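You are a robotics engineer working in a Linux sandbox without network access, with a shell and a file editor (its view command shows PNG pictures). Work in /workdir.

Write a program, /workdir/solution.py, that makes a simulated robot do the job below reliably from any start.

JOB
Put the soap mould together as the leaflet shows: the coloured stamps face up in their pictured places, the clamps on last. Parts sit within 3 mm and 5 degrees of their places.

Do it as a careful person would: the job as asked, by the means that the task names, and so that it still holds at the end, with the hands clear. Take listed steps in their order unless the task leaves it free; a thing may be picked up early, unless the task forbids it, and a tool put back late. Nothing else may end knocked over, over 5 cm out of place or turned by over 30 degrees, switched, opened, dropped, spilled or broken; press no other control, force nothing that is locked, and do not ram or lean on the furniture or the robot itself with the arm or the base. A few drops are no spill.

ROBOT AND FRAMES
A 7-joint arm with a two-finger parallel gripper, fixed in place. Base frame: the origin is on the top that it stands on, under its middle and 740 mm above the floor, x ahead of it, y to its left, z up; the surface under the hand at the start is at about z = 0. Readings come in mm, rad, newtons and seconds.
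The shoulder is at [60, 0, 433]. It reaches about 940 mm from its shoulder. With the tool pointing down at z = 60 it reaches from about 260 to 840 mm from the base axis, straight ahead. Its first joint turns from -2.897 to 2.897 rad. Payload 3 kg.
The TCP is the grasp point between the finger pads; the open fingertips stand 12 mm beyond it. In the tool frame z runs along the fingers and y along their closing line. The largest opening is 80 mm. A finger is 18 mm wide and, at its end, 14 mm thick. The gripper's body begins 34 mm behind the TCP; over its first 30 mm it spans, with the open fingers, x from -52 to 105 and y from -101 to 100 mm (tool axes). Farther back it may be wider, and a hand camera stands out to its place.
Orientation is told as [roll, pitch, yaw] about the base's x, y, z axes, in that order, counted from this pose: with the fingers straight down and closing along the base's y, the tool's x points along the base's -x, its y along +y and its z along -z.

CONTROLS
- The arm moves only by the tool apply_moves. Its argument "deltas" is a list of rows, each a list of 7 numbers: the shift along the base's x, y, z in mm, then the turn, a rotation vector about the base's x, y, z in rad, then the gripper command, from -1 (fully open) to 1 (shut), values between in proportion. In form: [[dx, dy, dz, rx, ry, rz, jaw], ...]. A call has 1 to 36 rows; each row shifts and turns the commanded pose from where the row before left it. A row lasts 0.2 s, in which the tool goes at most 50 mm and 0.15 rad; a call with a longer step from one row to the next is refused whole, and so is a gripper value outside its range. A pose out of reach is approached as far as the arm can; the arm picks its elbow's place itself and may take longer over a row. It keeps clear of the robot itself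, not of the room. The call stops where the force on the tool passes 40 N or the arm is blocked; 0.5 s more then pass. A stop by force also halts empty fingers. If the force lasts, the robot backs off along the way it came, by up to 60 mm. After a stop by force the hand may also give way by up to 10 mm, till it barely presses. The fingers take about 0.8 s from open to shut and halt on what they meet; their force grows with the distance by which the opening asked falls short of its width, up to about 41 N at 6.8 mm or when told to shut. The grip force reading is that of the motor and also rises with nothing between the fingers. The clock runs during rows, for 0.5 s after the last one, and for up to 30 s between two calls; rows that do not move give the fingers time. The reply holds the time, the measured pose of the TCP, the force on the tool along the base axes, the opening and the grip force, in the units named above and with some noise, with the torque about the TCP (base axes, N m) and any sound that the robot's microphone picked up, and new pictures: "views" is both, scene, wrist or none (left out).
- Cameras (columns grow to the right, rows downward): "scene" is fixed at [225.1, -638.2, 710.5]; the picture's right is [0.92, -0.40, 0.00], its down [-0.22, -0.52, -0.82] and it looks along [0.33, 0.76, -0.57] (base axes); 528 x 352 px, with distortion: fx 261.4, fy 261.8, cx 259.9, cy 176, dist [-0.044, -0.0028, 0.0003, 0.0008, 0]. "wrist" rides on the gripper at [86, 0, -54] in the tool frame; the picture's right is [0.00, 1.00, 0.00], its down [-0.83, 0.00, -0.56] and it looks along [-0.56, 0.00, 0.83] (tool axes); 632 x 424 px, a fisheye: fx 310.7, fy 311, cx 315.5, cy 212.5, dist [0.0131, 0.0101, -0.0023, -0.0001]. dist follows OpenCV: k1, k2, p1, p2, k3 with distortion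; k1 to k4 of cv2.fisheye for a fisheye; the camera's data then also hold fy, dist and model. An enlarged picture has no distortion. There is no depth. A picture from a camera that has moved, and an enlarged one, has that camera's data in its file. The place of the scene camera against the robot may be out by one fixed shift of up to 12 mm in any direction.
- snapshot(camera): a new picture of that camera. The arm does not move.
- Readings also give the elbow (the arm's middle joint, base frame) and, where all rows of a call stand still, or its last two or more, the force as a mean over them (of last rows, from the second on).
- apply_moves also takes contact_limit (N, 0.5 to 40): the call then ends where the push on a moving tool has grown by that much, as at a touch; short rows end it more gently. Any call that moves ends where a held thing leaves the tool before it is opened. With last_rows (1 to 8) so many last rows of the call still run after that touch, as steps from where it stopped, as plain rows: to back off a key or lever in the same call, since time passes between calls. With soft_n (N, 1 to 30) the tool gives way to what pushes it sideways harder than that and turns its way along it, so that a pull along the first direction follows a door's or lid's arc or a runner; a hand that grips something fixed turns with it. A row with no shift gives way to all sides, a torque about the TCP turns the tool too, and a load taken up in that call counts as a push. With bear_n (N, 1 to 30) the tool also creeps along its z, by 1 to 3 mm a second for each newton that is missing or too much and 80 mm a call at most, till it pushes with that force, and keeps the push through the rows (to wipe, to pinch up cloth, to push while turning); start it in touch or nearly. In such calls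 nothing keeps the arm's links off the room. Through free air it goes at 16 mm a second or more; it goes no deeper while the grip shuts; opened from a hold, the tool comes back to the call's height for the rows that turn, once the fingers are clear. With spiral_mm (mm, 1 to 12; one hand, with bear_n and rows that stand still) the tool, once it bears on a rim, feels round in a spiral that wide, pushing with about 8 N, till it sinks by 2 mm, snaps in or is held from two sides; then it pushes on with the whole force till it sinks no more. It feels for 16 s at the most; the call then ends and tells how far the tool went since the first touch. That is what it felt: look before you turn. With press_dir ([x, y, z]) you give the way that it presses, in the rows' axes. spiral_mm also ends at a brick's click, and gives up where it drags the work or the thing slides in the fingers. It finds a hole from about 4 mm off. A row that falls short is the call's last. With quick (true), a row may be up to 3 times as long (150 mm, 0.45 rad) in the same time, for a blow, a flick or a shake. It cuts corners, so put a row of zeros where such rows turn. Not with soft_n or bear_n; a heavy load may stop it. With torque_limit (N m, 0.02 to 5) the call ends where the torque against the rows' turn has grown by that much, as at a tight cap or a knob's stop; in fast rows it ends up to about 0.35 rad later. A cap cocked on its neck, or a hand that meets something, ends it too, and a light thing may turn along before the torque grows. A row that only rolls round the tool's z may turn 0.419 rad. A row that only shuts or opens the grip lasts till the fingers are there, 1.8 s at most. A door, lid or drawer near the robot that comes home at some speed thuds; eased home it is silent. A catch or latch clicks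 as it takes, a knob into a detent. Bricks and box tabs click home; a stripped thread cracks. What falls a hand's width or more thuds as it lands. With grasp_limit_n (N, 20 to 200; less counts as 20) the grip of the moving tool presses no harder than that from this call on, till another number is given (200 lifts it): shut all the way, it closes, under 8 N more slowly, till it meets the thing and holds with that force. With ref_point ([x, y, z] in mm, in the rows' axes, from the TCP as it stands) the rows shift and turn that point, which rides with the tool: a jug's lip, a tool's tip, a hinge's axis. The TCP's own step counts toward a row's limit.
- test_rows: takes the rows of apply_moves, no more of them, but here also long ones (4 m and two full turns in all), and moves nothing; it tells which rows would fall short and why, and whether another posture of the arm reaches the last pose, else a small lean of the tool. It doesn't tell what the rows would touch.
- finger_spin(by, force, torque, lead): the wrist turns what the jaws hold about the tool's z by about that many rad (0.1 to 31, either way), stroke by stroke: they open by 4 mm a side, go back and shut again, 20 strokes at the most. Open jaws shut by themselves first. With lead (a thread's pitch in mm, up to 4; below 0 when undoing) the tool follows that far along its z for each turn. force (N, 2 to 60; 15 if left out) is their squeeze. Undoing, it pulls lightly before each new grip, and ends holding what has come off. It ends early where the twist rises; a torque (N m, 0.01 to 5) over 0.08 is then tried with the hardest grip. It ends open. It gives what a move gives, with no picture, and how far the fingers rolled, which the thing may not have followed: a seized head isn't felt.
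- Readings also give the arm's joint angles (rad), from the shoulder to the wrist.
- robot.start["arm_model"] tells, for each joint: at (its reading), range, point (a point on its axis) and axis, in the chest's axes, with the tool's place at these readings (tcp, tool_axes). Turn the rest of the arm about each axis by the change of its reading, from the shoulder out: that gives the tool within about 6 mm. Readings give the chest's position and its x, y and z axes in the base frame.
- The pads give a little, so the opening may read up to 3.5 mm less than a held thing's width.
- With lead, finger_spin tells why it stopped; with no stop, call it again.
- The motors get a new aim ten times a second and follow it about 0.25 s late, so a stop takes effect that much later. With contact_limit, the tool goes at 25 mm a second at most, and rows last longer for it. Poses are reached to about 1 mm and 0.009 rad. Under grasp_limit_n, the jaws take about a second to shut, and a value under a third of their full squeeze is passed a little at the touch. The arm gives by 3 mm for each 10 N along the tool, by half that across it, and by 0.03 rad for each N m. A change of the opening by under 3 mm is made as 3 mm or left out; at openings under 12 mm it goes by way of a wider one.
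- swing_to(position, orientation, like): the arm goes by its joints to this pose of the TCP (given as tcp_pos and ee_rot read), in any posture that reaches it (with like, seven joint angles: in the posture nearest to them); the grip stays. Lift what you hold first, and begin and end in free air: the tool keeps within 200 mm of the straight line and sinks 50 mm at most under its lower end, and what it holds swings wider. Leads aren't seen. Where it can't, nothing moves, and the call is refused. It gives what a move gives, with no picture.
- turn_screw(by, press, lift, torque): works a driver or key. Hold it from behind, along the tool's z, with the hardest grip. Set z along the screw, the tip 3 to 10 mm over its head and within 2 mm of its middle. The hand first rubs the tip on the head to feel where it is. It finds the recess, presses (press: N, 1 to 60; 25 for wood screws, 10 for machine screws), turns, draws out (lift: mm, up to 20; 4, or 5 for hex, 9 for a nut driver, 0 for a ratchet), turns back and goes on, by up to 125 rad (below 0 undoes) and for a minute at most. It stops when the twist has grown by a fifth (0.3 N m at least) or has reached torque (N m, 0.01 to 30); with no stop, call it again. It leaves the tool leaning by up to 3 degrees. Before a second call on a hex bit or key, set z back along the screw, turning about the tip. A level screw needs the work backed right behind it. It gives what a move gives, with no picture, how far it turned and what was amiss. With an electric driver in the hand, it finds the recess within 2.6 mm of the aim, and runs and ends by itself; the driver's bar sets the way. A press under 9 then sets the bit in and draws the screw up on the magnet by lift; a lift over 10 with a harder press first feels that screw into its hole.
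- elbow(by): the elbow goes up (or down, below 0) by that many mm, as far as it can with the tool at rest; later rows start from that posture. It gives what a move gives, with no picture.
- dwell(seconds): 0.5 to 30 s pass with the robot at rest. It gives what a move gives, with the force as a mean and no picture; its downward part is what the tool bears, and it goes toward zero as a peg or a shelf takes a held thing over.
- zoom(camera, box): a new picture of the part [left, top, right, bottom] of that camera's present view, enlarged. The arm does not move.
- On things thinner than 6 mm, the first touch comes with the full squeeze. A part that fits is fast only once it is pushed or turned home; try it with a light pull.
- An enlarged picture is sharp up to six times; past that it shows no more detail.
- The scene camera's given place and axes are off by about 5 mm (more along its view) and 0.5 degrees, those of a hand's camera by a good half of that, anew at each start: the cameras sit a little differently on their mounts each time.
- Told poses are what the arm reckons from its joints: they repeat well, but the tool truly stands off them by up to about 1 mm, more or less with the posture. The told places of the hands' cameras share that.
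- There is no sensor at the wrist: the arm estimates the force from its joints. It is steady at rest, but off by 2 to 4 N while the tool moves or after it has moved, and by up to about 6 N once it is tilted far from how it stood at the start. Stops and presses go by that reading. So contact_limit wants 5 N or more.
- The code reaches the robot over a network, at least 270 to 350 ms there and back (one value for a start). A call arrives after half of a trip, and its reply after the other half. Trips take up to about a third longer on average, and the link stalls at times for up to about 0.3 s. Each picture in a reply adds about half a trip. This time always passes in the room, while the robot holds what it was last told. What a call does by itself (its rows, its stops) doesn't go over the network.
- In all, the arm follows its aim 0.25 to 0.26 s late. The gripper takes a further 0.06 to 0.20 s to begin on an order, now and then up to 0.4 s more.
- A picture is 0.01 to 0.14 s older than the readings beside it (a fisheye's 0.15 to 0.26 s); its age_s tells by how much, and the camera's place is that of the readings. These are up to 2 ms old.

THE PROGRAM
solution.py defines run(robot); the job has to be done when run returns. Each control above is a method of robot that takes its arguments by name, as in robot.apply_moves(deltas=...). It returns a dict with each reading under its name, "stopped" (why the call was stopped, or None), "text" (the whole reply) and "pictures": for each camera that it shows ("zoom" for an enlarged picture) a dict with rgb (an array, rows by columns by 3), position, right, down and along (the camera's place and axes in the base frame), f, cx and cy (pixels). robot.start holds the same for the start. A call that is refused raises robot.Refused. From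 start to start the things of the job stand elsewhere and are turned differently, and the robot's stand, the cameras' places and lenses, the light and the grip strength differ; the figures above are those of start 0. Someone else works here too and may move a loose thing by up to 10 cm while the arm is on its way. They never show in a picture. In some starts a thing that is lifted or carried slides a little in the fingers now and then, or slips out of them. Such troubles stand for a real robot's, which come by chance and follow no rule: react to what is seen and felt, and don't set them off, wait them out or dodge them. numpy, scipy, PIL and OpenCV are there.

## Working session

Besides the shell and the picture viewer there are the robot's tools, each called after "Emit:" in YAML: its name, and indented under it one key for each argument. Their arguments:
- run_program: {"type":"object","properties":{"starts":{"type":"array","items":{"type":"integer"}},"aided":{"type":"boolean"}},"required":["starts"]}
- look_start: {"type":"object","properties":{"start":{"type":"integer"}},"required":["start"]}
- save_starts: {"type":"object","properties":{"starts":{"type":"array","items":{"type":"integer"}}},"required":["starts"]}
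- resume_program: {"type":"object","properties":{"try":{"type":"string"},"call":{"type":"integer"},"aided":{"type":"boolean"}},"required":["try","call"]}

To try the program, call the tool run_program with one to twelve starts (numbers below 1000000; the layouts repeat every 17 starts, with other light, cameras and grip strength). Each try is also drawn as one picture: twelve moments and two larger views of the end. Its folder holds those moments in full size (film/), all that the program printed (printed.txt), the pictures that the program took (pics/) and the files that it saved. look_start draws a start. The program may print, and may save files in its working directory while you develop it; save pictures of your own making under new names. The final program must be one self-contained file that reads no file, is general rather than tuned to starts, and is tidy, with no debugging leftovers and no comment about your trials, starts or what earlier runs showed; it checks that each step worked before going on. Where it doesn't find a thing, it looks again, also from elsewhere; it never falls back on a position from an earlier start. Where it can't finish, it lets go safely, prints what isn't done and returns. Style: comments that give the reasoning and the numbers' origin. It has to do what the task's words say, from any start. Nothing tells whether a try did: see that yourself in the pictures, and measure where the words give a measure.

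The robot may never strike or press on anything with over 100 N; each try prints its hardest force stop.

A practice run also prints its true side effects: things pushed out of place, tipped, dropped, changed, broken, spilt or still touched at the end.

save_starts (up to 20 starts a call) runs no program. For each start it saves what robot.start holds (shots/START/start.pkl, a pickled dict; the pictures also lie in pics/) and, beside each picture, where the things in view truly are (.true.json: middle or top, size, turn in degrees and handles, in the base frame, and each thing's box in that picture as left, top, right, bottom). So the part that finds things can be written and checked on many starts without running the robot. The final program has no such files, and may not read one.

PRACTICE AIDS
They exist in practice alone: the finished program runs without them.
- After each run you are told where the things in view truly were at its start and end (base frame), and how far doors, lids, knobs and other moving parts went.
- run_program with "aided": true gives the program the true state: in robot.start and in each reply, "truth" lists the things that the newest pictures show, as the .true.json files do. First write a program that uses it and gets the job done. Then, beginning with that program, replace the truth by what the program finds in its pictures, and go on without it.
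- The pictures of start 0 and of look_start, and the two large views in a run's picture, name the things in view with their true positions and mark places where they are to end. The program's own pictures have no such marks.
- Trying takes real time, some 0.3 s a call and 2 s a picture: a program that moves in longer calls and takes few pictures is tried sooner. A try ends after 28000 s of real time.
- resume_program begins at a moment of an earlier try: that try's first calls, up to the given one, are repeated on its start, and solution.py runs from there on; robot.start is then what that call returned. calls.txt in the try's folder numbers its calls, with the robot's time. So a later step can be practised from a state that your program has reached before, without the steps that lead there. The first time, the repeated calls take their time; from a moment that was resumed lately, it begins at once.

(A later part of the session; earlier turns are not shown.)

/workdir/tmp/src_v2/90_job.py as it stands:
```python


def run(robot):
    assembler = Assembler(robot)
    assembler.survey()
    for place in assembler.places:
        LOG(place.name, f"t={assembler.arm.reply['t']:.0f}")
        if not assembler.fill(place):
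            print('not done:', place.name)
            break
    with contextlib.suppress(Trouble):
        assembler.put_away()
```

```bash
cd /workdir && cat src/25_search.py src/27_room.py
```

```text
# ---------------------------------------------------------------- searching by colour

class Sketch:
    """A view resampled on a grid of directions, beside what the known things should look like in it.

    Where a material explains the picture better than the known things do, something
    unknown of that material stands in the line of sight.
    """
    FOCUS, SHAPE = 150, (232, 340)           # stereographic, at about half the picture's resolution
    MIDDLE = np.array([169.5, 115.5], np.float32)

    def __init__(self, view):
        self.view, self.frame = view, view.frame
        self.eye = self.frame[:3, 3]
        flat = (np.argwhere(np.ones(self.SHAPE))[:, ::-1] - self.MIDDLE) / self.FOCUS
        square = (flat ** 2).sum(1, keepdims=True)
        self.rays = np.c_[4 * flat, 4 - square] / (4 + square) @ self.frame[:3, :3].T
        pixels = view.project(self.eye + 100 * self.rays)
        self.like = likenesses(sample(view.log, pixels), view.camera.table)
        # What is outside the picture, or behind the hand, is hidden at no distance.
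        self.sight = np.where(view.holds(pixels) & np.isinf(view.screen.cast(self.eye, self.rays)),
                              (STAND + FOOT).cast(self.eye, self.rays), 0)
        self.depth = self.agreed = self.owner = None

    def draw(self, outline, things):
        """Begins anew from the table.  NaN stands for a background of unknown colour."""
        to_table = -self.eye[2] / np.minimum(self.rays[:, 2], -1e-6)
        on_table = (inside(outline, self.eye + to_table[:, None] * self.rays) > 15) & (to_table < self.sight)
        self.depth = np.minimum(to_table, self.sight)
        self.agreed = np.where(on_table, self.like['table'], np.nan)
        self.owner = np.zeros(len(self.rays), np.int64)
        for thing in things:
            self.add(thing)

    def add(self, thing):
        # The leaflet is drawn large, since its place is known only roughly, and it is of many colours.
        leaflet, near = thing.kind == 'leaflet', np.arange(len(self.rays))
        if not leaflet:
            near = near[thing.hull.cast(self.eye, self.rays) < self.depth]
        depth = thing.boxes.grown(14 * leaflet).cast(self.eye, self.rays[near])
        depth, near = depth[depth < self.depth[near]], near[depth < self.depth[near]]
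        self.depth[near], self.owner[near] = depth, id(thing)
        self.agreed[near] = np.nan if leaflet else in_shade(self.like, thing.material)[near]

    def gain(self, material):
        """From -1 to 1: how much better the material explains each direction than the known things do.

        There is one column for upright faces, which are often in the shade, and one for tops.
        """
        like, agreed = np.c_[in_shade(self.like, material), in_shade(self.like, material, True)], self.agreed[:, None]
        gain = np.where(np.isnan(agreed), np.minimum(like - .5, 0), like - agreed)
        return cv2.GaussianBlur(np.float32(gain).reshape(*self.SHAPE, 2), (0, 0), .8).reshape(-1, 2)

    def find(self, local):
        """For points in the camera's axes: their directions' indices, their distances, and whether they can be seen."""
        distance = np.sqrt(np.einsum('...k,...k', local, local))
        scale = 2 * self.FOCUS / (local[..., 2] + distance + 1e-3)
        column, row = (np.clip(local[..., k] * scale + self.MIDDLE[k] + .5, 0, self.SHAPE[1 - k] - 1).astype(np.int32)
                       for k in (0, 1))
        index = row * self.SHAPE[1] + column
        return index, distance, distance < self.depth[index] + 4


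def inside(outline, points):
    """How far points lie within a convex outline whose corners run anticlockwise."""
    inward = unit(np.roll(outline, -1, 0) - outline)[:, ::-1] * [-1, 1]
    return (np.asarray(points)[..., :2] @ inward.T - (outline * inward).sum(1)).min(-1)


class Lattice:
    """Points over a part of the table, at the heights where things may be."""
    PITCH = 6

    def __init__(self, sketches, low, high, heights=(4, 10, 20, 32, 44, 58, 74)):
        axes = [np.arange(a, b, self.PITCH) for a, b in zip(low, high)]
        self.points = np.float32(np.stack(np.meshgrid(*axes, heights, indexing='ij'), -1))
        self.sketches = sketches
        self.lookups = [sketch.find(np.float32(apply(inverse(sketch.frame), self.points)))[:2] for sketch in sketches]

    def mean(self, maps, doubt):
        """The maps' mean over the sketches that see each point; nearer ones count more, and few are doubted."""
        total = weights = 0
        for sketch, (index, distance), values in zip(self.sketches, self.lookups, maps):
            weight = (distance < sketch.depth[index] + 4) * np.minimum(450 / distance, 1) ** 2
            total, weights = total + weight * values[index], weights + weight
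        return np.float32(total / (weights + doubt))


def silhouette_gain(shape, rotations, positions, sketches, gains):
    """For many poses of a shape: the gain summed over its visible faces, and their area (mm2)."""
    middles, axes, areas = shape.patches
    total = seen = 0
    is_top = np.intp(abs(rotations[:, 2, axes]) > .7)
    for sketch, gain in zip(sketches, gains):
        to_camera = sketch.frame[:3, :3]
        turned, shifts = np.float32(to_camera.T @ rotations), np.float32((positions - sketch.eye) @ to_camera)
        eye = -(shifts[:, None] @ turned)[:, 0]
        # Of two opposite faces, the one towards the eye is taken.
        points = np.where(axes[:, None] == np.arange(3), np.sign(eye)[:, None] * middles, middles)
        index, distance, visible = sketch.find(points @ turned.transpose(0, 2, 1) + shifts[:, None])
        area = visible * areas * np.maximum(abs(eye) - shape.size / 2, 0)[:, axes] / distance
        total, seen = total + (area * gain[index, is_top]).sum(1), seen + area.sum(1)
    return total, seen


def match(gain, area):
    """A matched filter: it grows with the area explained, and falls with every part of the silhouette that is not."""
    return gain / np.sqrt(area + 500)


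def hunt(kind, seeds, sketches, gains, random):
    """The poses of a thing, over the seed points, whose silhouettes match best: one for each way of lying.

    Thousands of random poses are scored, and the best of them are improved by ever smaller random steps.
    A part may lie with any axis up, on the table or higher, or aslant; the other things stand as they do.
    Returns (pose, whether it is aloft, whether it is aslant) for each.
    """
    shape = SHAPES[kind]
    if kind in TRAVEL_IN_SEAT:
        manners = [(way, aloft, False) for way in WAYS_UP for aloft in (False, True)] + [(way, True, True) for way in WAYS_UP]
        if shape.size[0] > 100:                  # a plank stays on its end only where it is set so, a divider not even then
            manners = manners[:int(shape.size[1] > 10)] + manners[2:6] + manners[7:]
    else:
        manners = [(LEAFLET_LEAN[:3, :3] if kind == 'leaflet' else np.eye(3), False, False)]
    tries, kept, children = 600, 6, 14
    rotations, aloft, aslant = (np.repeat(column, tries, 0) for column in zip(*manners))

    def vary(rotations, spin, tilt):
        tilts = random.normal(size=(len(spin), 3)) * tilt
        return Rotation.from_rotvec(np.outer(spin, [0, 0, 1])).as_matrix() @ rotations @ Rotation.from_rotvec(tilts).as_matrix()

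    def score(rotations, positions, aloft):
        floor = abs(rotations[:, 2]) @ shape.size / 2
        positions[:, 2] = np.where(aloft, np.maximum(positions[:, 2], floor), floor)
        return match(*silhouette_gain(shape, rotations, positions, sketches, gains))

    rotations = vary(rotations, random.uniform(0, 2 * math.pi, len(aloft)), aslant[:, None] * .3)
    positions = (seeds[random.integers(len(seeds), size=len(aloft))]
                 - (rotations @ (random.uniform(-.4, .4, (len(aloft), 3)) * shape.size)[..., None])[..., 0])
    scores = score(rotations, positions, aloft)
    best = (np.argsort(-scores.reshape(-1, tries))[:, :kept] + tries * np.arange(len(manners))[:, None]).ravel()
    rotations, positions, scores, aslant, aloft = (array[best] for array in (rotations, positions, scores, aslant, aloft))
    parents = np.repeat(np.arange(len(best)), children)
    levers = np.hypot(np.roll(shape.size, 1), np.roll(shape.size, 2)) / 3         # mm that the faces move per rad
    for step in np.geomspace(10, 1, 18):
        # Each trial changes only some of the pose, and a long thing shifts more along itself.
        chosen = random.random((len(parents), 7)) < .45
        shift = random.normal(size=(len(parents), 3)) * chosen[:, :3] * step * np.clip(shape.size / 80, .6, 2)
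        moved = positions[parents] + (rotations[parents] @ shift[..., None])[..., 0]
        turned = vary(rotations[parents], random.normal(size=len(parents)) * chosen[:, 3] * step / levers.max(),
                      aslant[parents, None] * chosen[:, 4:] * step / np.maximum(levers, 30))
        trial = score(turned, moved, aloft[parents])
        winner = trial.reshape(-1, children).argmax(1) + children * np.arange(len(best))
        better = trial[winner] > scores
        for array, new in ((rotations, turned), (positions, moved), (scores, trial)):
            array[better] = new[winner[better]]
    return [(pose(positions[k], rotations[k]), aloft[k], aslant[k])
            for k in scores.reshape(-1, kept).argmax(1) + kept * np.arange(len(manners))]
# ---------------------------------------------------------------- the room

STAMP_COLOURS = ('pink', 'orange', 'yellow', 'green', 'purple', 'blue')
# All that is on the table, in the order of the search: large and tall things first, since they hide the others.
# The kinds of one family look alike.
FAMILIES = ([(('leaflet',), None), (('base',), None), (('side', 'side', 'end', 'end'), None),
             (('long rest', 'short rest'), None), (('long divider', 'short divider', 'short divider'), None),
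             (('clamp', 'clamp'), None)] + [(('stamp',), colour) for colour in STAMP_COLOURS])
HALF_TURNS = [np.eye(3)] + [turn(axis, math.pi) for axis in range(3)]
# A true thing shows over half of its edges and a mean colour gain over 0.4; shadows and clutter show under 0.3 of the edges.
LEAST_EDGES, LEAST_GAIN = .36, .25
LEAST_MATCH = 27       # what a third of a stamp's top gives; less is glare, or a corner of something


def best_sketches(points, sketches, count):
    """Those that show the points largest."""
    def worth(sketch):
        _, distance, visible = sketch.find(apply(inverse(sketch.frame), points))
        return (visible / distance ** 2).sum()

    return sorted(filter(worth, sketches), key=worth, reverse=True)[:count]


def alike(thing, other):
    """Whether two supposed things fill the same room, to within 3 mm."""
    corners, others = (apply(one.pose, one.shape.corners()) for one in (thing, other))
    return np.linalg.norm(corners[:, None] - others, axis=2).min(1).max() < 3


def turn_to_cuts(thing, views, others):
    """A silhouette is the same any way round; its notches and grooves, or its label, tell how a thing lies."""
    blockers = boxes_of(others)

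    def label(frame, view):
        points = apply(frame, [(x, (LABEL[2] + LABEL[3]) / 2, 12) for x in range(LABEL[0], LABEL[1], 4)])
        return -likenesses(sample(view.log, view.project(points)), view.camera.table)['wood'].mean()

    def cuts(frame, view):
        triples, normals = thing.shape.openings
        triples, normals = apply(frame, triples), normals @ frame[:3, :3].T
        to_eye = view.eye - triples[:, 0]
        seen = view.shows((triples + normals[:, None]).reshape(-1, 3), blockers).reshape(-1, 3).all(1)
        weight = seen * np.maximum((unit(to_eye) * normals).sum(1) - .15, 0) * view.lens['f'] / np.linalg.norm(to_eye, axis=1)
        # An opening differs from the face on both of its sides; wood figure does so by under 0.15.
        values = sample(view.log, view.project(triples))
        contrast = np.linalg.norm(values[:, 1:] - values[:, :1], axis=2).min(1)
        return weight @ (np.minimum(contrast, .6) - .15)

    frames = [thing.pose @ pose(rotation=half) for half in (HALF_TURNS if thing.kind in TRAVEL_IN_SEAT else HALF_TURNS[::3])]
    scores = [sum((label if thing.kind == 'base' else cuts)(frame, view) for view in views) for frame in frames]
    thing.pose = frames[np.argmax(scores)]
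    return np.array(scores)


def calibrate(base, views, others):
    """Finds how the camera truly sits, from views of the base with the hand turned in different ways.

    The mount is off by several mm, more than the base's edges lie apart.  So the base is first
    found in each view by itself, and the mount that makes those places agree starts the joint fit.
    """
    camera, corners, sightings = views[0].camera, base.shape.corners(), []
    for view in views:
        trials = [Thing('base', nudged(base.pose, [x, y, 0, 0, 0, 0])) for x, y in ((0, 0), (6, 6), (-6, 6), (6, -6), (-6, -6))]
        scores = [agreement(trial, fit([trial], [view], [Unknown(trial, 'local', [8, 8, 8, .01, .01, .01])], others, (10, 5, 2.5, 1.2)))
                  for trial in trials]
        sightings.append((view.told, apply(inverse(view.frame) @ trials[np.argmax(scores)].pose, corners)))
    mount_sigma = np.array([3, 3, 4, .007, .007, .007])
    x0, y0, yaw0 = *base.pose[:2, 3], yaw_of(base.pose)

    def poses(values):
        x, y, yaw = values[6:]
        return nudged(np.eye(4), values[:6] * mount_sigma), pose((x0 + x, y0 + y, 12), turn(2, yaw0 + yaw * DEG))

    def misses(values):
        mount, place = poses(values)
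        return np.r_[np.ravel([apply(told @ mount, seen) - apply(place, corners) for told, seen in sightings]), values[:6]]

    mount = Unknown(camera, 'offset', mount_sigma)
    camera.offset, base.pose = poses(least_squares(misses, np.zeros(9), loss='soft_l1').x)
    place = Unknown(base, 'local', [10, 10, .05, .0005, .0005, .02])
    errors = [Unknown(view, 'error', [.3, .3, .3, .0007, .0007, .0007]) for view in views]
    return agreement(base, fit([base], views, [mount, place] + errors, others, (2, 1.2, .8)))


class Room:
    """What is known of the table and the things on it."""

    def __init__(self):
        self.things = []
        self.outline = SHOULDER[:2] + 1100 * np.array([[-1, -1], [1, -1], [1, 1], [-1, 1]])
        self.walls = Boxes()
        self.random = np.random.default_rng(0)

    def all(self, kind, colour=None):
        return [thing for thing in self.things if (thing.kind, thing.colour) == (kind, colour)]

    def loose(self, kind, colour=None):
        return [thing for thing in self.all(kind, colour) if thing.carrier is None]

    def without(self, *things):
        return [thing for thing in self.things if thing not in things]

    def lacks(self, kinds, colour):
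        return any(len(self.all(kind, colour)) < kinds.count(kind) for kind in kinds)

    def sketch(self, views):
        sketches = [Sketch(view) for view in views]
        for sketch in sketches:
            sketch.draw(self.outline, self.things)
        return sketches

    def find_table(self, views):
        sketches = self.sketch(views)
        lattice = Lattice(sketches, self.outline.min(0), self.outline.max(0), [0])
        top, spots = lattice.mean([sketch.like['table'] for sketch in sketches], .05)[..., 0] > .4, lattice.points[:, :, 0, :2]
        count, labels = cv2.connectedComponents(cv2.morphologyEx(np.uint8(top), cv2.MORPH_OPEN, np.ones((5, 5))))
        near = np.linalg.norm(spots - SHOULDER[:2], axis=-1) < 450
        ours = 1 + np.bincount(labels[near], minlength=count + 1)[1:].argmax()
        # Its far corners are out of sight, but it is a rectangle.
        self.outline = cv2.convexHull(cv2.boxPoints(cv2.minAreaRect(spots[labels == ours])))[:, 0].astype(float)
        # Any edge that is too far off for the robot to stand at may have a wall just behind it.
        for a, b in zip(self.outline, np.roll(self.outline, -1, 0)):
            frame = pose([*(a + b) / 2, 0], turn(2, math.atan2(*(b - a)[::-1])))
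            if apply(inverse(frame), SHOULDER)[1] > 450:
                reach = np.linalg.norm(b - a) / 2
                self.walls += Boxes.spanning((-reach, reach, -200, -15, -100, 1500)).at(frame)

    def review(self, views):
        """Fits the loose things that the views show well, and returns those that they contradict."""
        sketches, gone = self.sketch(views), []
        for thing in [thing for thing in self.things if thing.carrier is None and thing.kind not in ('base', 'leaflet')]:
            owned = [(sketch.owner == id(thing)) & (sketch.depth < 450) for sketch in sketches]
            area = sum(((sketch.depth[part] / sketch.FOCUS) ** 2).sum() for sketch, part in zip(sketches, owned))
            if area > .4 * thing.shape.size.prod() / thing.shape.size.min():
                colour = np.concatenate([sketch.agreed[part] for sketch, part in zip(sketches, owned)]).mean()
                if colour < .35 or refine(thing, views, self.without(thing), (7, 3.5, 1.5)) < LEAST_EDGES:
                    gone.append(thing)
        return gone

    def scan(self, views, middle, reach, families=FAMILIES, focus=np.inf):
        """Adds the missing things that the views show within reach of a point; those within the focus come first."""
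        sketches = self.sketch(views)
        lattice = Lattice(sketches, np.maximum(middle[:2] - reach, self.outline.min(0)),
                          np.minimum(middle[:2] + reach, self.outline.max(0)))
        spots = lattice.points[:, :, 0, :2]
        nearness = 1 / (1 + ((spots - middle[:2]) ** 2).sum(-1) / focus ** 2)
        for kinds, colour in families:
            untried, size = inside(self.outline, spots) > 5, SHAPES[kinds[0]].size
            for _ in range(len(kinds) + 4):
                if not self.lacks(kinds, colour):
                    break
                gains = {sketch: sketch.gain(colour or MATERIAL_OF[kinds[0]]) for sketch in sketches}
                volume = lattice.mean([gain.mean(1) for gain in gains.values()], .3)
                worth = untried * cv2.GaussianBlur(np.maximum(volume.max(2), 0), (0, 0), np.median(size) / 4 / lattice.PITCH)
                worth *= (worth > .08) * nearness
                if not worth.any():
                    break
                distance = np.linalg.norm(spots - spots[np.unravel_index(worth.argmax(), worth.shape)], axis=-1)
                volume *= (distance < size.max() / 3 + 10)[..., None]
                seeds = lattice.points[volume > .6 * volume.max()]
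                chosen = best_sketches(seeds, sketches, 6)
                thing = self._identify(kinds, colour, seeds, chosen, [gains[sketch] for sketch in chosen])
                if thing and self._admit(thing, kinds.count(thing.kind)):
                    for sketch in sketches:
                        sketch.draw(self.outline, self.things)
                else:
                    untried &= distance > size.max() / 3 + 10

    def _suggestions(self, kind, spot):
        """Poses near the spot with a part standing in the middle of a rest's slot: either may point to the other."""
        for other in self.things:
            if np.linalg.norm(other.pose[:2, 3] - spot) < 220:
                part, rest = (other.kind, kind) if kind in SLOTS else (kind, other.kind)
                size, level = SHAPES[part].size, pose((*other.pose[:2, 3], 0), turn(2, yaw_of(other.pose)))
                for y in [y for y, thickness in SLOTS[rest] if thickness == size[1]] if REST_OF.get(part) == rest else ():
                    if kind == part:
                        yield level @ pose((0, y, SLOT_FLOOR + size[2] / 2))
                    else:
                        yield from (level @ pose(rotation=half) @ pose((0, -y, 10)) for half in HALF_TURNS[::3])

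    def _identify(self, kinds, colour, seeds, sketches, gains):
        """The thing that explains the seeds best, by its silhouette and then by its edges, or None."""
        def silhouette(thing):
            return np.ravel(silhouette_gain(thing.shape, thing.pose[None, :3, :3], thing.pose[None, :3, 3], sketches, gains))

        # Things mostly lie level, and often stand in the slots; the other poses have to do better to be believed.
        trials = [(1.1, Thing(kind, frame)) for kind in sorted(set(kinds)) for frame in self._suggestions(kind, seeds[:, :2].mean(0))]
        trials += [(1 - .06 * aloft - .05 * aslant, Thing(kind, frame, colour, bool(aloft)))
                   for kind in sorted(set(kinds)) for frame, aloft, aslant in hunt(kind, seeds, sketches, gains, self.random)]
        matches = np.array([trust * match(*silhouette(thing)) for trust, thing in trials])
        tried, best = [], (0, None, None)
        for k in np.argsort(-matches):
            trust, thing = trials[k]
            if matches[k] < max(.8 * matches.max(), LEAST_MATCH) or any(alike(thing, other) for other in tried):
                continue
            tried.append(Thing(thing.kind, thing.pose, colour))
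            views = [sketch.view for sketch in best_sketches(apply(thing.pose, thing.shape.corners()), sketches, 3)]
            doubt = max(4, thing.shape.size.max() / 40)
            edges = refine(thing, views, self.things, (2 * doubt, doubt, doubt / 2, doubt / 4))
            gain, area = silhouette(thing)
            thing.score, worth = trust * edges * gain / (area + 1), trust * edges * match(gain, area)
            if len(self.all(thing.kind, colour)) >= kinds.count(thing.kind):
                worth *= .85                     # there are enough of this kind already
            VERBOSE > 1 and LOG('    ', thing.name, trust, f'{matches[k]:.0f} {match(gain, area):.0f} {gain / (area + 1):.2f} e {edges:.2f}', thing.pose[:3, 3], thing.pose[2, :3])
            if edges > LEAST_EDGES and gain > LEAST_GAIN * area and worth > best[0] and thing.hull.gap(STAND + FOOT, 0) > -3:
                best = worth, thing, views
        _, thing, views = best
        VERBOSE and LOG('  ?', kinds[0], seeds.mean(0).round(), len(seeds), f'{matches.max():.0f}', thing and (thing.name, thing.pose[:3, 3].round(), round(float(thing.score), 2)))
        if thing and thing.kind not in ('stamp', 'leaflet'):
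            turn_to_cuts(thing, views, self.things)
            refine(thing, views, self.things, (2, 1))
        return thing

    def _admit(self, thing, quota):
        """Takes the thing in, if it is better borne out than the loose ones that it overlaps or that have its name."""
        rivals = [other for other in self.things if thing.boxes.gap(other.boxes, 0) < -4]
        namesakes = [other for other in self.all(thing.kind, thing.colour) if other not in rivals]
        if len(namesakes) >= quota:
            rivals.append(min(namesakes, key=lambda other: other.score))
        if any(other.score >= thing.score for other in rivals):
            return False
        self.things = self.without(*rivals) + [thing]
        return True
```

```bash
cd /workdir && cat src/30_arm.py src/40_plan.py
```

```text
# ---------------------------------------------------------------- the arm

TOOL_DOWN = np.diag([-1.0, 1.0, -1.0])     # the tool's axes at roll = pitch = yaw = 0
FULL_OPENING = 80.0
SHOULDER = np.array([60.0, 0.0, 433.0])
JOINT_MARGIN = 0.04                        # rad kept from every joint's stop
ROLL_MARGIN = 0.15                         # the robot does not work round the last joint's stop as this model does


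def tool_pose(position, yaw, pitch=0.0, roll=0.0):
    """At pitch 0 the camera looks along the yaw and 56 degrees down; more pitch steepens its view."""
    return pose(position, turn(2, yaw) @ turn(1, pitch) @ turn(0, roll) @ TOOL_DOWN)


def between(start, end, step=40.0, turn_step=.14):
    """Evenly spaced poses on the straight way, the start left out."""
    shift = end[:3, 3] - start[:3, 3]
    spin = to_rotvec(end[:3, :3] @ start[:3, :3].T)
    count = max(1, math.ceil(np.linalg.norm(shift) / step), math.ceil(np.linalg.norm(spin) / turn_step))
    return [pose(start[:3, 3] + shift * part, from_rotvec(spin * part) @ start[:3, :3])
            for part in np.arange(1, count + 1) / count]


def polar(position):
    """Distance and bearing from the first joint's axis."""
    x, y = position[0] - SHOULDER[0], position[1] - SHOULDER[1]
    return math.hypot(x, y), math.atan2(y, x)


def from_polar(radius, bearing, height):
    return np.array([SHOULDER[0] + radius * math.cos(bearing), SHOULDER[1] + radius * math.sin(bearing), height])


class Kinematics:
    """The arm's model, to choose postures and to tell what is within reach."""

    def __init__(self, start):
        model = start['arm_model']
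        chest = pose(start['chest position'], np.array(start['chest axes']).T)
        self.at, self.range = np.array(model['at']), np.array(model['range'])
        self.points = apply(chest, model['point'])
        self.axes = unit(np.array(model['axis']) @ chest[:3, :3].T)
        left, _, right = np.linalg.svd(np.array(model['tool_axes']).T)
        self.tool = chest @ pose(model['tcp'], left @ right)

    def forward(self, joints):
        """The tool's pose, and a point on each joint's axis with that axis."""
        frame, points, axes = np.eye(4), [], []
        for point, axis, angle in zip(self.points, self.axes, joints - self.at):
            points.append(frame[:3, :3] @ point + frame[:3, 3])
            axes.append(frame[:3, :3] @ axis)
            rotation = from_rotvec(axis * angle)
            frame = frame @ pose(point - rotation @ point, rotation)
        return frame @ self.tool, np.array(points), np.array(axes)

    def solve(self, tool, guess=None):
        """Joint angles for the pose with the elbow up, or None if it is out of reach."""
        if guess is None:
            bearing = polar(apply(tool, [0, 0, -200]))[1]
            heading = tool[:3, 1]
            twist = wrap(math.atan2(-heading[0], heading[1]) - bearing - 45 * DEG) + 45 * DEG
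            guess = [bearing, .4, 0, 2.0, 0, .8, -twist]
        joints = np.array(guess, float)
        low, high = self.range.T + [[JOINT_MARGIN], [-JOINT_MARGIN]]
        for _ in range(40):
            now, points, axes = self.forward(joints)
            # 200 mm is the tool's length: it makes turns comparable with shifts.
            miss = np.r_[tool[:3, 3] - now[:3, 3], 200 * to_rotvec(tool[:3, :3] @ now[:3, :3].T)]
            if np.linalg.norm(miss) < .5:
                return joints if low[6] + ROLL_MARGIN < joints[6] < high[6] - ROLL_MARGIN else None
            slope = np.c_[np.cross(axes, now[:3, 3] - points), 200 * axes].T
            # The third and fifth joints take the arm out of its upright plane: they are used sparingly.
            ease = np.array([1, 1, .1, 1, .3, 1, 1])
            for _ in range(2):
                step = ease * (slope.T @ np.linalg.solve((slope * ease) @ slope.T + 30 * np.eye(6), miss))
                ease[((joints <= low) & (step < 0)) | ((joints >= high) & (step > 0))] = 0
            moved = np.clip(joints + step * min(1, .5 / abs(step).max()), low, high)
            if abs(moved - joints).max() < 2e-4:
                break
            joints = moved
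        return None


class Arm:
    """Moves the tool through absolute poses and keeps the latest readings."""

    def __init__(self, robot):
        self.robot = robot
        self.model = Kinematics(robot.start)
        self.opening = FULL_OPENING          # as asked; the reading is self.width
        self._note(robot.start)
        self.aim = self.pose

    def _note(self, reply):
        self.reply = reply
        NOTE(reply)
        self.pose = pose(reply['tcp_pos'], Rotation.from_euler('xyz', reply['ee_rot']).as_matrix() @ TOOL_DOWN)
        self.width = reply['width']
        self.force = np.array(reply.get('mean force', reply['ft_force']))
        self.joints = np.array(reply['joint angles'])

    def _rows(self, poses, start):
        jaw = 1 - 2 * self.opening / FULL_OPENING
        return [[*map(float, b[:3, 3] - a[:3, 3]), *map(float, to_rotvec(b[:3, :3] @ a[:3, :3].T)), float(jaw)]
                for a, b in zip([start] + poses, poses)]

    def follow(self, poses, **options):
        """Goes through the poses, one a row.  Returns why it was stopped, or None."""
        for first in range(0, len(poses), 36):
            chunk = poses[first:first + 36]
            self._note(self.robot.apply_moves(deltas=self._rows(chunk, self.aim), **options))
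            self.aim = chunk[-1]
            miss = twist_between(self.aim, self.pose)
            short = np.linalg.norm(miss[:3]) > 6 or np.linalg.norm(miss[3:]) > 3 * DEG
            why = self.reply['stopped'] or (short and 'the arm fell short')
            if why:
                self.aim = self.pose
                return why
        return None

    def move(self, *targets, step=25.0, **options):
        """Straight from each pose to the next, `step` mm a row."""
        return self.follow([row for a, b in zip((self.aim,) + targets, targets) for row in between(a, b, step)], **options)

    def swing(self, target, joints):
        angles = Rotation.from_matrix(target[:3, :3] @ TOOL_DOWN).as_euler('xyz')
        self._note(self.robot.swing_to(position=target[:3, 3].tolist(), orientation=angles.tolist(),
                                       like=joints.tolist()))
        self.aim = self.pose if self.reply['stopped'] else target
        return self.reply['stopped']

    def set_opening(self, opening, **options):
        self.opening = float(np.clip(opening, 0, FULL_OPENING))
        return self.follow([self.aim] * 3, **options)




# ---------------------------------------------------------------- planning grips and ways

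TRAVEL_Z = 175.0               # a held part then passes well over the mould and the rests, which are under 80 mm high
FREE_AIR = 25.0                # mm all round the hand where a swing begins or ends
ROOM_TO_TAKE, ROOM_TO_LEAVE = 9.0, 2.5      # mm between each open finger and the part; seated stamps stand 20 mm apart
# Where it is cramped, the hand makes do with less: (what that costs, mm round the hand, mm beside the part).
CLEARANCES = ((0, 5, ROOM_TO_TAKE), (1.5, 3, 6), (4, 1, 4))


def hand_boxes(opening):
    return finger_boxes(opening) + HAND_BODY + CAMERA_BOX


def lowest(boxes):
    return (boxes.centre[:, 2] - (abs(boxes.axes[:, 2]) * boxes.half).sum(1)).min()


def highest(boxes):
    return (boxes.centre[:, 2] + (abs(boxes.axes[:, 2]) * boxes.half).sum(1)).max()


class Grip:
    """The tool's pose in a part's frame, the width between the pads, how deep they reach, and how awkward it is."""

    def __init__(self, tool, width, bite, cost=0.0):
        self.tool, self.width, self.bite, self.cost = tool, width, bite, cost


@functools.lru_cache(None)
def grips_for(kind):
    """All grips, with their tool poses and costs.  The fingers come over any face, leaning about their closing line."""
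    size, grips, axes = SHAPES[kind].size, [], np.eye(3)
    for close, over in itertools.permutations(range(3), 2):
        if size[close] > FULL_OPENING - 2 * ROOM_TO_TAKE:
            continue
        along = 3 - close - over
        most = max(size[along] / 2 - 8, 0)
        offsets = [s * d for d in (0, 10, 20, 35, 55, 75, 100) if d <= most for s in ((1, -1) if d else (1,))]
        bites = [d for d in (3.2, 5, 6, 10, 14, 20) if d < size[over] and (d > 4 or size[over] < 5)]
        for face, side, lean, offset, bite in itertools.product(
                (1, -1), (1, -1), np.arange(-40, 41, 10) * DEG, offsets, bites):
            z, y = -face * axes[over], side * axes[close]
            x = np.cross(y, z)
            reach = 12 * math.cos(lean) + 9 * abs(math.sin(lean))        # from the TCP to the pad's deepest corner
            tool = pose(offset * axes[along] - (size[over] / 2 - bite + reach) * z - 6 * math.sin(lean) * x,
                        np.c_[x, y, z] @ turn(1, lean))
            # Its weight twists a part out of a grip that is off its middle, shallow or on a pad's corner.
            cost = (abs(offset) / (8 + .2 * most)) ** 1.3 + 12 / bite + (lean / (25 * DEG)) ** 2 + size[close] / 30
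            # Only the near end shows how far along itself a plain plank sits in the fingers.
            if kind not in ('stamp', 'side') and abs(apply(tool, CAMERA_BOX.centre[0])[0]) < size[0] / 2 + 17:
                cost += 3
            grips.append(Grip(tool, size[close], bite, cost))
    return grips, np.array([grip.tool for grip in grips]), np.array([grip.cost for grip in grips])


class Way:
    """Tool poses from a working pose out into free air, and the arm's posture at the last."""

    def __init__(self, poses, joints):
        self.poses, self.joints = poses, joints


class Target:
    """Where a part is to go: into a place of the mould, or (without one) on to the table."""

    def __init__(self, frame, place=None):
        self.pose, self.place = frame, place
        self.depth, self.guided = (place.depth, place.guided) if place else (0, 0)


class Plan:
    def __init__(self, part, grip, opening, target, fetch, cost):
        self.part, self.grip, self.opening, self.target, self.fetch, self.cost = part, grip, opening, target, fetch, cost


class Planner:
    def __init__(self, model, room, mount):
        self.model, self.room, self.mount = model, room, mount      # mount: the camera in the tool's frame

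    def obstacles(self, *left_out):
        return boxes_of(self.room.without(*left_out)) + STAND + FOOT + self.room.walls

    @staticmethod
    def fits(hand, tool, obstacles, margin):
        placed = hand.at(tool)
        return lowest(placed) > .6 and placed.gap(obstacles, margin + 1) > margin

    def way_out(self, tool, hand, load, rise, obstacles, margin):
        """Rises by at least `rise`, then goes on into free air at the travel height: upright if it can, else aslant."""
        joints = self.model.solve(tool)
        if joints is None:
            return None
        body, bearing = hand + load, polar(tool[:3, 3])[1]
        hang = tool[2, 3] - lowest(body.at(tool))
        climb = np.array([0, 0, max(TRAVEL_Z, hang + 125, tool[2, 3] + rise + 20) - tool[2, 3]])
        asides = [turn(2, bearing + angle * DEG) @ [length, 0, 0] for length in (70, 140) for angle in (0, 180, -50, 50, -100, 100)]
        for first, aside, level in ([(rise + 20, aside, 0) for aside in [np.zeros(3)] + asides[:2]]
                                    + [(rise, aside, level) for level in (0, .6) for aside in asides]):
            up = np.array([0, 0, min(first, climb[2] - 10)])
            poses = [tool] + [shifted(tool, offset) for offset in [up] + [up + level * aside] * (level > 0) + [climb + aside]]
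            if body.at(poses[-1]).gap(obstacles, FREE_AIR + 1) < FREE_AIR:
                continue
            steps = [p for a, b in zip(poses, poses[1:]) for p in between(a, b, 20)]
            if not all(self.fits(hand, p, obstacles, margin) for p in steps):
                continue
            if not all(load.at(p).gap(obstacles, 1) > .5 for p in steps if p[2, 3] - tool[2, 3] >= rise):
                continue
            posture = joints
            for step in steps[1::2] + poses[-1:]:
                posture = None if posture is None else self.model.solve(step, posture)
            # The robot swings only to and from postures with the elbow well up.
            plain = None if posture is None else self.model.solve(poses[-1])
            if plain is not None and abs(plain[2]) < .4:
                return Way(poses, plain)
        return None

    def bring(self, part, grip, target, obstacles, slack=0.0):
        """The way out from the target, along which the part is brought; it may be let go higher by the slack."""
        hand, high = hand_boxes(grip.width + 2 * ROOM_TO_LEAVE), target.guided + slack
        tool, margin = shifted(target.pose @ grip.tool, [0, 0, high]), .5 if target.place else 10
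        if not self.fits(hand, tool, obstacles, margin):
            return None
        return self.way_out(tool, hand, part.shape.boxes.at(inverse(grip.tool)),
                            max(target.depth + 8 - high, grip.bite + 5), obstacles, margin)

    def plan(self, part, targets, refused=(), effort=40):
        """The handiest grip that takes the part from where it is to one of the targets, or None."""
        grips, tools, costs = grips_for(part.kind)
        obstacles, rise, ranked = self.obstacles(part), self.rise_for(part), []
        for n, target in enumerate(targets):
            ends = [frame @ tools for frame in (part.pose, target.pose)]
            # The tool points down more than sideways, and its fingers close about level.
            good = np.all([(end[:, 2, 2] < -.3) & (abs(end[:, 2, 1]) < .5) for end in ends], 0)
            total = costs + sum(self._strain(end) for end in ends)
            for grip in refused:        # grips like one that has failed come last
                total += 4 * (abs(tools - grip.tool) < [.2, .2, .2, 12]).all((1, 2))
            ranked += [(total[k], k, n) for k in np.flatnonzero(good)]
        ranked.sort()
        hopeless = set()
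        for loss, margin, beside in CLEARANCES:
            fetches, tried = {}, 0
            for cost, k, n in ranked:
                grip, target = grips[k], targets[n]
                if (k, n) in hopeless or fetches.get(k, True) is None:
                    continue
                hand, tool = hand_boxes(grip.width + 2 * beside), part.pose @ grip.tool
                if (not self.fits(hand, tool, obstacles, margin) or self.model.solve(tool) is None
                        or part.shape.hull.at(inverse(grip.tool)).gap(HAND_BODY + CAMERA_BOX, 6) < 5):
                    fetches[k] = None
                elif not self.bring(part, grip, target, obstacles):
                    hopeless.add((k, n))
                else:
                    fetches[k] = self.way_out(tool, hand, part.shape.boxes.at(inverse(grip.tool)),
                                              max(rise, grip.bite + 5), obstacles, margin)
                    if fetches[k]:
                        return Plan(part, grip, grip.width + 2 * beside, target, fetches[k], cost + loss)
                    tried += 1
                    if tried > effort:
                        break
        return None

    def slides(self, thing, lengths):
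        """The level shifts, of these lengths, by which the thing can slide without meeting anything."""
        obstacles = self.obstacles(thing)
        least = min(thing.hull.gap(obstacles, 5), 4) - .5
        for bearing in np.arange(0, 360, 20) * DEG:
            for length in range(5, max(lengths) + 1, 5):
                shift = turn(2, bearing) @ [length, 0, 0]
                moved = thing.hull.at(pose(shift))
                if moved.gap(obstacles, 5) < least or inside(self.room.outline, moved.centre[0]) < 60:
                    break
                if length in lengths:
                    yield shift

    def grip_cost(self, part, frame):
        """What the handiest grip that has ample room would cost, were the part to lie so."""
        grips, tools, costs = grips_for(part.kind)
        tools, obstacles = frame @ tools, self.obstacles(part)
        total = np.where((tools[:, 2, 2] < -.3) & (abs(tools[:, 2, 1]) < .5), costs + self._strain(tools), np.inf)
        for k in np.argsort(total)[:60]:
            hand = hand_boxes(grips[k].width + 2 * ROOM_TO_TAKE)
            if self.fits(hand, tools[k], obstacles, 10) and self.model.solve(tools[k]) is not None:
                return total[k]
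        return 30 - part.shape.hull.at(shifted(frame, [0, 0, 30])).gap(obstacles, 100) / 10

    def touch(self, thing, shift):
        """Where the shut fingertips can bear on the thing's top to draw it by the shift: the ways in and out, or None."""
        hand, obstacles, up = hand_boxes(0), self.obstacles(thing), abs(thing.pose[2, :3]).argmax()
        tools, costs = [], []
        for spot, yaw, lean in itertools.product(itertools.product((0, -.2, .2, -.4, .4), repeat=2),
                                                 np.arange(0, 360, 15) * DEG, np.array([0, 15, -15, 30, -30, 45, -45, 55, -55]) * DEG):
            offset = thing.pose[:3, :3] @ (np.insert(spot, up, np.sign(thing.pose[2, up]) / 2) * thing.shape.size)
            tool = tool_pose(thing.pose[:3, 3] + offset, yaw, lean)
            tools.append(nudged(tool, [9 * np.sign(round(tool[2, 0], 3)), 0, -12, 0, 0, 0]))      # the pads' lowest edge
            costs.append(8 * math.hypot(*spot) + (lean / (30 * DEG)) ** 2)
        for k in np.argsort(costs + self._strain(np.array(tools))):
            if all(self.fits(hand, shifted(tools[k], part * shift), obstacles, 4) for part in np.linspace(0, 1, 6)):
                above = shifted(tools[k], [0, 0, 6])
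                way_in = self.way_out(above, hand, Boxes(), 12, obstacles + thing.hull, 3)
                way_out = way_in and self.way_out(shifted(above, shift), hand, Boxes(), 12, obstacles, 3)
                if way_out:
                    return way_in, way_out
        return None

    def free_spots(self, part, rotations):
        """Targets on the emptiest handy patch of the table, for the part turned in these ways."""
        obstacles = self.obstacles(part)
        need = max(part.shape.size[0] / 2 + 30, 125)

        def worth(spot):
            gap = min(Boxes([*spot[:2], 40], np.eye(3), [1, 1, 60]).gap(obstacles, need), inside(self.room.outline, spot))
            return gap - abs(polar(spot)[0] - 480) / 20 - np.linalg.norm(spot[:2] - part.pose[:2, 3]) / 100

        spot = max((from_polar(radius, bearing * DEG, 0) for radius in range(330, 700, 45) for bearing in range(-110, 111, 5)),
                   key=worth)
        return [Target(pose(spot + [0, 0, abs(rotation[2]) @ part.shape.size / 2],
                            turn(2, polar(spot)[1] + quarter * math.pi / 2) @ rotation))
                for rotation in rotations for quarter in range(4)]

    def vantage(self, points, height, twists, aside):
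        """A reachable tool pose and posture from which the camera sees the points from about so far up and aside."""
        middle = points.mean(0)
        radius, bearing = polar(middle)
        obstacles, screens = self.obstacles(), boxes_of(self.room.all('leaflet')) + STAND + FOOT
        trials = []
        for (rank, twist), pitch, out, back, up in itertools.product(
                enumerate(twists), (25, 12, 38, 0, -15), (0, 60, -60, 120, -120, 200, -200), (0, 50, 100), (0, 60, 140)):
            tool = tool_pose((0, 0, 0), bearing + twist * DEG, pitch * DEG)
            eye = (from_polar(radius + out, bearing, middle[2] + height + up)
                   - turn(2, bearing + twist * DEG) @ [aside + back, 0, 0])
            tool[:3, 3] = eye - tool[:3, :3] @ self.mount[:3, 3]
            x, y, z = apply(inverse(tool @ self.mount), points).T
            # The picture reaches 39 degrees up; from 15 degrees down the fingers are in it.
            seen = (abs(np.arctan2(x, z)) < 50 * DEG) & (abs(np.arctan2(y, z) + 10 * DEG) < 26 * DEG)
            cost = np.linalg.norm(eye - middle) / 40 + 12 * (1 - seen.mean()) + .5 * rank + abs(pitch - 20) / 60
            trials.append((cost + self._strain(tool[None])[0] / 2, tool, eye))
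        best = None
        for cost, tool, eye in sorted(trials, key=lambda trial: trial[0])[:400]:
            if best and cost > best[0]:
                break
            cost += 12 * screens.hide(eye, points).mean()
            body = hand_boxes(FULL_OPENING).at(tool)
            if (not best or cost < best[0]) and lowest(body) > 125 and body.gap(obstacles, 31) > 30:
                joints = self.model.solve(tool)
                if joints is not None and abs(joints[2]) < .5:
                    best = cost, tool, joints
        return best and best[1:]

    def swing_is_clear(self, start, end, body, obstacles):
        """Follows the straight way between two postures."""
        for part in np.linspace(0, 1, 3 + int(abs(end - start).max() / .08))[1:-1]:
            placed = body.at(self.model.forward(start + part * (end - start))[0])
            if lowest(placed) < 95 or placed.gap(obstacles, 13) < 12:
                return False
        return True

    @staticmethod
    def _strain(tools):
        """What it costs the arm to hold the tool so: it likes its wrist 300 to 730 mm out, and the last joint off its stops."""
        wrist = tools[:, :2, 3] - 250 * tools[:, :2, 2] - SHOULDER[:2]
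        radius = np.linalg.norm(wrist, axis=1)
        twist = wrap(np.arctan2(-tools[:, 0, 1], tools[:, 1, 1]) - np.arctan2(wrist[:, 1], wrist[:, 0]) - 45 * DEG)
        return (np.maximum(0, 300 - radius) / 25 + np.maximum(0, radius - 730) / 15
                + np.maximum(0, abs(twist) - 145 * DEG) / (10 * DEG) + 3 * (1 + tools[:, 2, 2]))

    def rise_for(self, part):
        """How far the part must go straight up to be clear of what it stands in or beside."""
        near = [thing for thing in self.room.without(part) if thing.kind != 'leaflet' and part.hull.gap(thing.hull, 9) < 4]
        return max([0] + [highest(thing.hull) - lowest(part.hull) for thing in near]) + 6
```

```bash
cd /workdir && cat src/50_work.py src/90_job.py src/95_debug.py; cat build.sh tmp/ed.py tmp/lg.sh
```

```text
# ---------------------------------------------------------------- the hand and its eye

TOUCH = 9.0            # N: above the force reading's own wander, and too little to harm anything
HOVER = 7.0            # mm between a held part and its seat's rim while both are measured
SURE = .45             # the least share of its edges that a part shows from close by


class Trouble(Exception):
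    """A step did not work out; the part is tried afresh."""


class Hand:
    """Looks, travels and keeps track of what the fingers hold."""

    def __init__(self, robot):
        self.robot, self.arm = robot, Arm(robot)
        self.camera, self.room = Camera(), Room()
        mount = inverse(self.arm.pose) @ View(robot.start['pictures']['wrist'], self.camera).told
        self.planner = Planner(self.arm.model, self.room, mount)
        self.held, self.grip = None, None
        self.way = None                  # the way out, while the hand is down among the things
        self.lost = {}                   # by kind and colour, where to look first for a part that is lost
        self.held_at = None              # where the held part was last known to be in the fingers

    def _view(self, picture):
        # The fingers are drawn a little large, but not towards each other, where a held part's edges are.
        return View(picture, self.camera, (finger_boxes(self.arm.width + 7).grown(2) + HAND_BODY).at(self.arm.pose))

    def look(self):
        return self._view(NOTE(self.robot.snapshot(camera='wrist'))['pictures']['wrist'])

    def enlarge(self, view, points):
        """An enlarged picture of the part of the view that holds these points, by six times at most."""
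        height, width = view.rgb.shape[:2]
        pixels = view.project(points)
        half = np.clip(np.ptp(pixels, axis=0).max() / 2 + 14, width / 12, height / 2 - 1)
        middle = np.clip((pixels.min(0) + pixels.max(0)) / 2, half, np.array([width, height]) - half)
        box = [int(value) for value in (*(middle - half), *(middle + half))]
        return self._view(self.robot.zoom(camera='wrist', box=box)['pictures']['zoom'])

    def look_at(self, points, height, twists=(0, 180, 90, -90), aside=0):
        vantage = self.planner.vantage(points, height, twists, aside)
        if not vantage:
            raise Trouble('no place to look from')
        self.travel(*vantage)
        return self.look()

    def body(self):
        hand = hand_boxes(self.arm.width)
        return hand + self.held.shape.hull.at(self.held.local) if self.held else hand

    def travel(self, target, joints):
        """Swings to a pose in free air: directly, or else by way of higher ones."""
        arm = self.arm

        def aloft(tool):
            radius, bearing = polar(tool[:3, 3])
            high = pose(from_polar(np.clip(radius, 400, 600), bearing, 420), tool[:3, :3])
            return high, arm.model.solve(high)

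        self.withdraw()
        obstacles = self.planner.obstacles(self.held)
        for _ in range(2):
            here, there = aloft(arm.pose), aloft(target)
            halfway = aloft(arm.model.forward((arm.joints + joints) / 2)[0])
            for via in ([], [halfway], [there], [here], [here, halfway, there]):
                stops = via + [(target, joints)]
                postures = [arm.joints] + [posture for _, posture in stops]
                if all(posture is not None for posture in postures) and all(
                        self.planner.swing_is_clear(a, b, self.body(), obstacles) for a, b in zip(postures, postures[1:])):
                    try:
                        for stop in stops:
                            self.check(arm.swing(*stop))
                        return
                    except self.robot.Refused:
                        LOG('  refused', arm.joints, stop[1], arm.pose[:3, 3], stop[0][:3, 3])
            # The robot does not swing out of a cramped posture, but it does go up and out in a straight line.
            up = shifted(arm.aim, [0, 0, max(0, 300 - arm.aim[2, 3])])
            out = pose([*aloft(up)[0][:2, 3], up[2, 3]], up[:3, :3])
            for path in ([up, out], [out]):
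                steps = [step for a, b in zip([arm.aim] + path, path) for step in between(a, b, 20)]
                if all(self.body().at(step).gap(obstacles, 6) > 5 for step in steps):
                    arm.move(*path)
                    self.check()
                    break
        raise Trouble('no clear way')

    def check(self, stopped=None):
        """Raises the trouble, if the last move was stopped or has lost what the fingers held."""
        part, here = self.held, self.arm.pose[:3, 3]
        if part and self.arm.width < self.grip.width - min(4, self.grip.width / 2):
            self.held = None
            self.forget(part)
            if np.linalg.norm((here - self.held_at)[:2]) > 150:
                self.lost[part.kind, part.colour] += [self.held_at, (self.held_at + here) / 2]
            self.arm.set_opening(self.grip.width + 2 * ROOM_TO_LEAVE)
            raise Trouble(f'the {part.name} slipped out')
        self.held_at = here
        if stopped:
            raise Trouble(stopped)

    def forget(self, part):
        self.lost[part.kind, part.colour] = [part.pose[:3, 3]]
        self.room.things = self.room.without(part)

    def descend(self, way):
        """Comes down a way from free air to its last corner, slowly once the fingers are near the things."""
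        self.travel(way.poses[-1], way.joints)
        self.way = way
        self.check(self.arm.move(*way.poses[-2:0:-1], step=14))

    def withdraw(self):
        """Goes straight up from wherever the hand is, and on along the way out."""
        way, self.way = self.way, None
        if way:
            rise = way.poses[1][2, 3] - self.arm.aim[2, 3]
            if rise > 1:
                self.check(self.arm.move(shifted(self.arm.aim, [0, 0, rise]), step=9))
            self.check(self.arm.move(*way.poses[2:]))

    def settle_on(self, target):
        """The arm ignores turns under half a degree, so it comes to the pose from a wider turn and from above."""
        aside = pose(target[:3, 3] + [0, 0, 4], turn(2, 1.5 * DEG) @ target[:3, :3])
        self.check(self.arm.move(aside, aside, target, target, step=12))


def run(robot):
    assembler = Assembler(robot)
    try:
        assembler.assemble()
    finally:
        assembler.release()
    missing = [place.name for place in assembler.places if not place.part]
    print('Not done: ' + ', '.join(missing) if missing else 'The mould is together.')


np.set_printoptions(precision=1,suppress=True,linewidth=170)
_L=[]; VERBOSE=0
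def LOG(*a):
    _L.append(' '.join(str(x) for x in a)); open('log.txt','a').write(_L[-1]+'\n')
_print=print
def print(*a):
    LOG('!!',*a); _print(str(' '.join(map(str,a)))[:110])
def TW(a,b): return twist_between(a,b)*[1,1,1,57.3,57.3,57.3]
_N=[0]
def SAVE(view,probes,k=1.5):
    im=cv2.resize(view.rgb,None,fx=k,fy=k,interpolation=cv2.INTER_CUBIC)
    for p in probes:
        if p.view is view:
            for q,a in zip(view.project(apply(p.thing.pose,p.points)),p.agreed):
                cv2.circle(im,tuple(int(round(((x+.5)*k-.5)*8)) for x in q),8,(0,255,0) if a>.25 else (255,0,0),-1,cv2.LINE_AA,3)
    _N[0]+=1; cv2.imwrite(f'm{_N[0]}.jpg',im[...,::-1]); _L and open('log.txt','a').write(f'[m{_N[0]}]')
import pickle
_D=[0]
def DUMP(tag,a,*views):
    T=a.room.things; _D[0]+=1
    pickle.dump(dict(tag=tag,things=[(t.kind,t.colour,t.pose,None if t.carrier is None else 'base' if t.carrier is a.base else 'arm') for t in T],
        places=[T.index(p.part) if p.part in T else -1 for p in a.places],offset=a.camera.offset,table=a.camera.table,pose=a.arm.pose,width=a.arm.width,
        joints=a.arm.joints,grip=a.grip and dict(vars(a.grip)),outline=a.room.outline,walls=vars(a.room.walls),start={k:v for k,v in a.robot.start.items() if k!='pictures'},mount=a.planner.mount,
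        views=[({**v.lens,'rgb':cv2.imencode('.png',v.rgb)[1]},vars(v.screen)) for v in views]),open(f'd{_D[0]}.pkl','wb'))
    open('log.txt','a').write(f'[d{_D[0]}]')
_T=[None]
def NOTE(r):
    if r.get('truth') and r.get('pictures'): _T[0]=r['truth']
    if 'thud' in r.get('text','') or r.get('sound'): LOG('  SOUND',r.get('sound'),r['t'])
    if r.get('stopped') and 'as much as was asked' not in r['stopped']: LOG('  STOP',r['stopped'][:90],np.array(r['tcp_pos']))
    return r
def TRUE(a,part):
    c=[t for t in _T[0] or [] if part.name.split()[0] in t['name'].replace('mould ','').replace('dark ','') or part.kind in t['name'] and not part.colour]
    if c:
        t=min(c,key=lambda t:np.linalg.norm(t['centre']-part.pose[:3,3])); d=(t['centre']-part.pose[:3,3])@part.pose[:3,:3]
        LOG('    true-est',d,f"tilt {t.get('tilt',0)} est {np.degrees(np.arccos(min(1,abs(part.pose[2,2])))):.1f}")
#!/bin/sh
# concatenates the sources; an optional argument replaces the job module (for experiments)
cd /workdir
if [ -n "$1" ]; then cat $(ls src/*.py | grep -v 90_) "$1" > solution.py; else cat src/*.py > solution.py; fi
def sub(path,a,b):
    path='/workdir/src/'+path; s=open(path).read(); assert s.count(a)>=1,(path,a[:60]); open(path,'w').write(s.replace(a,b))
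def between(path,a,b,new):
    "replaces from the start of a up to (not including) b; b=None means to the end"
    path='/workdir/src/'+path; s=open(path).read(); i=s.index(a); j=len(s) if b is None else s.index(b,i+1); open(path,'w').write(s[:i]+new+s[j:])
#!/bin/bash
# lg.sh RUN PATTERN [N]: compact log from the first line matching PATTERN
sed -e 's/\[m[0-9]*\]//g' -e 's/  */ /g' -e 's/\[ /[/g' -e 's/ \]/]/g' -e 's/-0\. /0 /g' -e 's/\. / /g' /workdir/runs/$1/log.txt | awk -v p="$2" '$0~p{f=1} f' | head -${3:-40} | cut -c1-150
```

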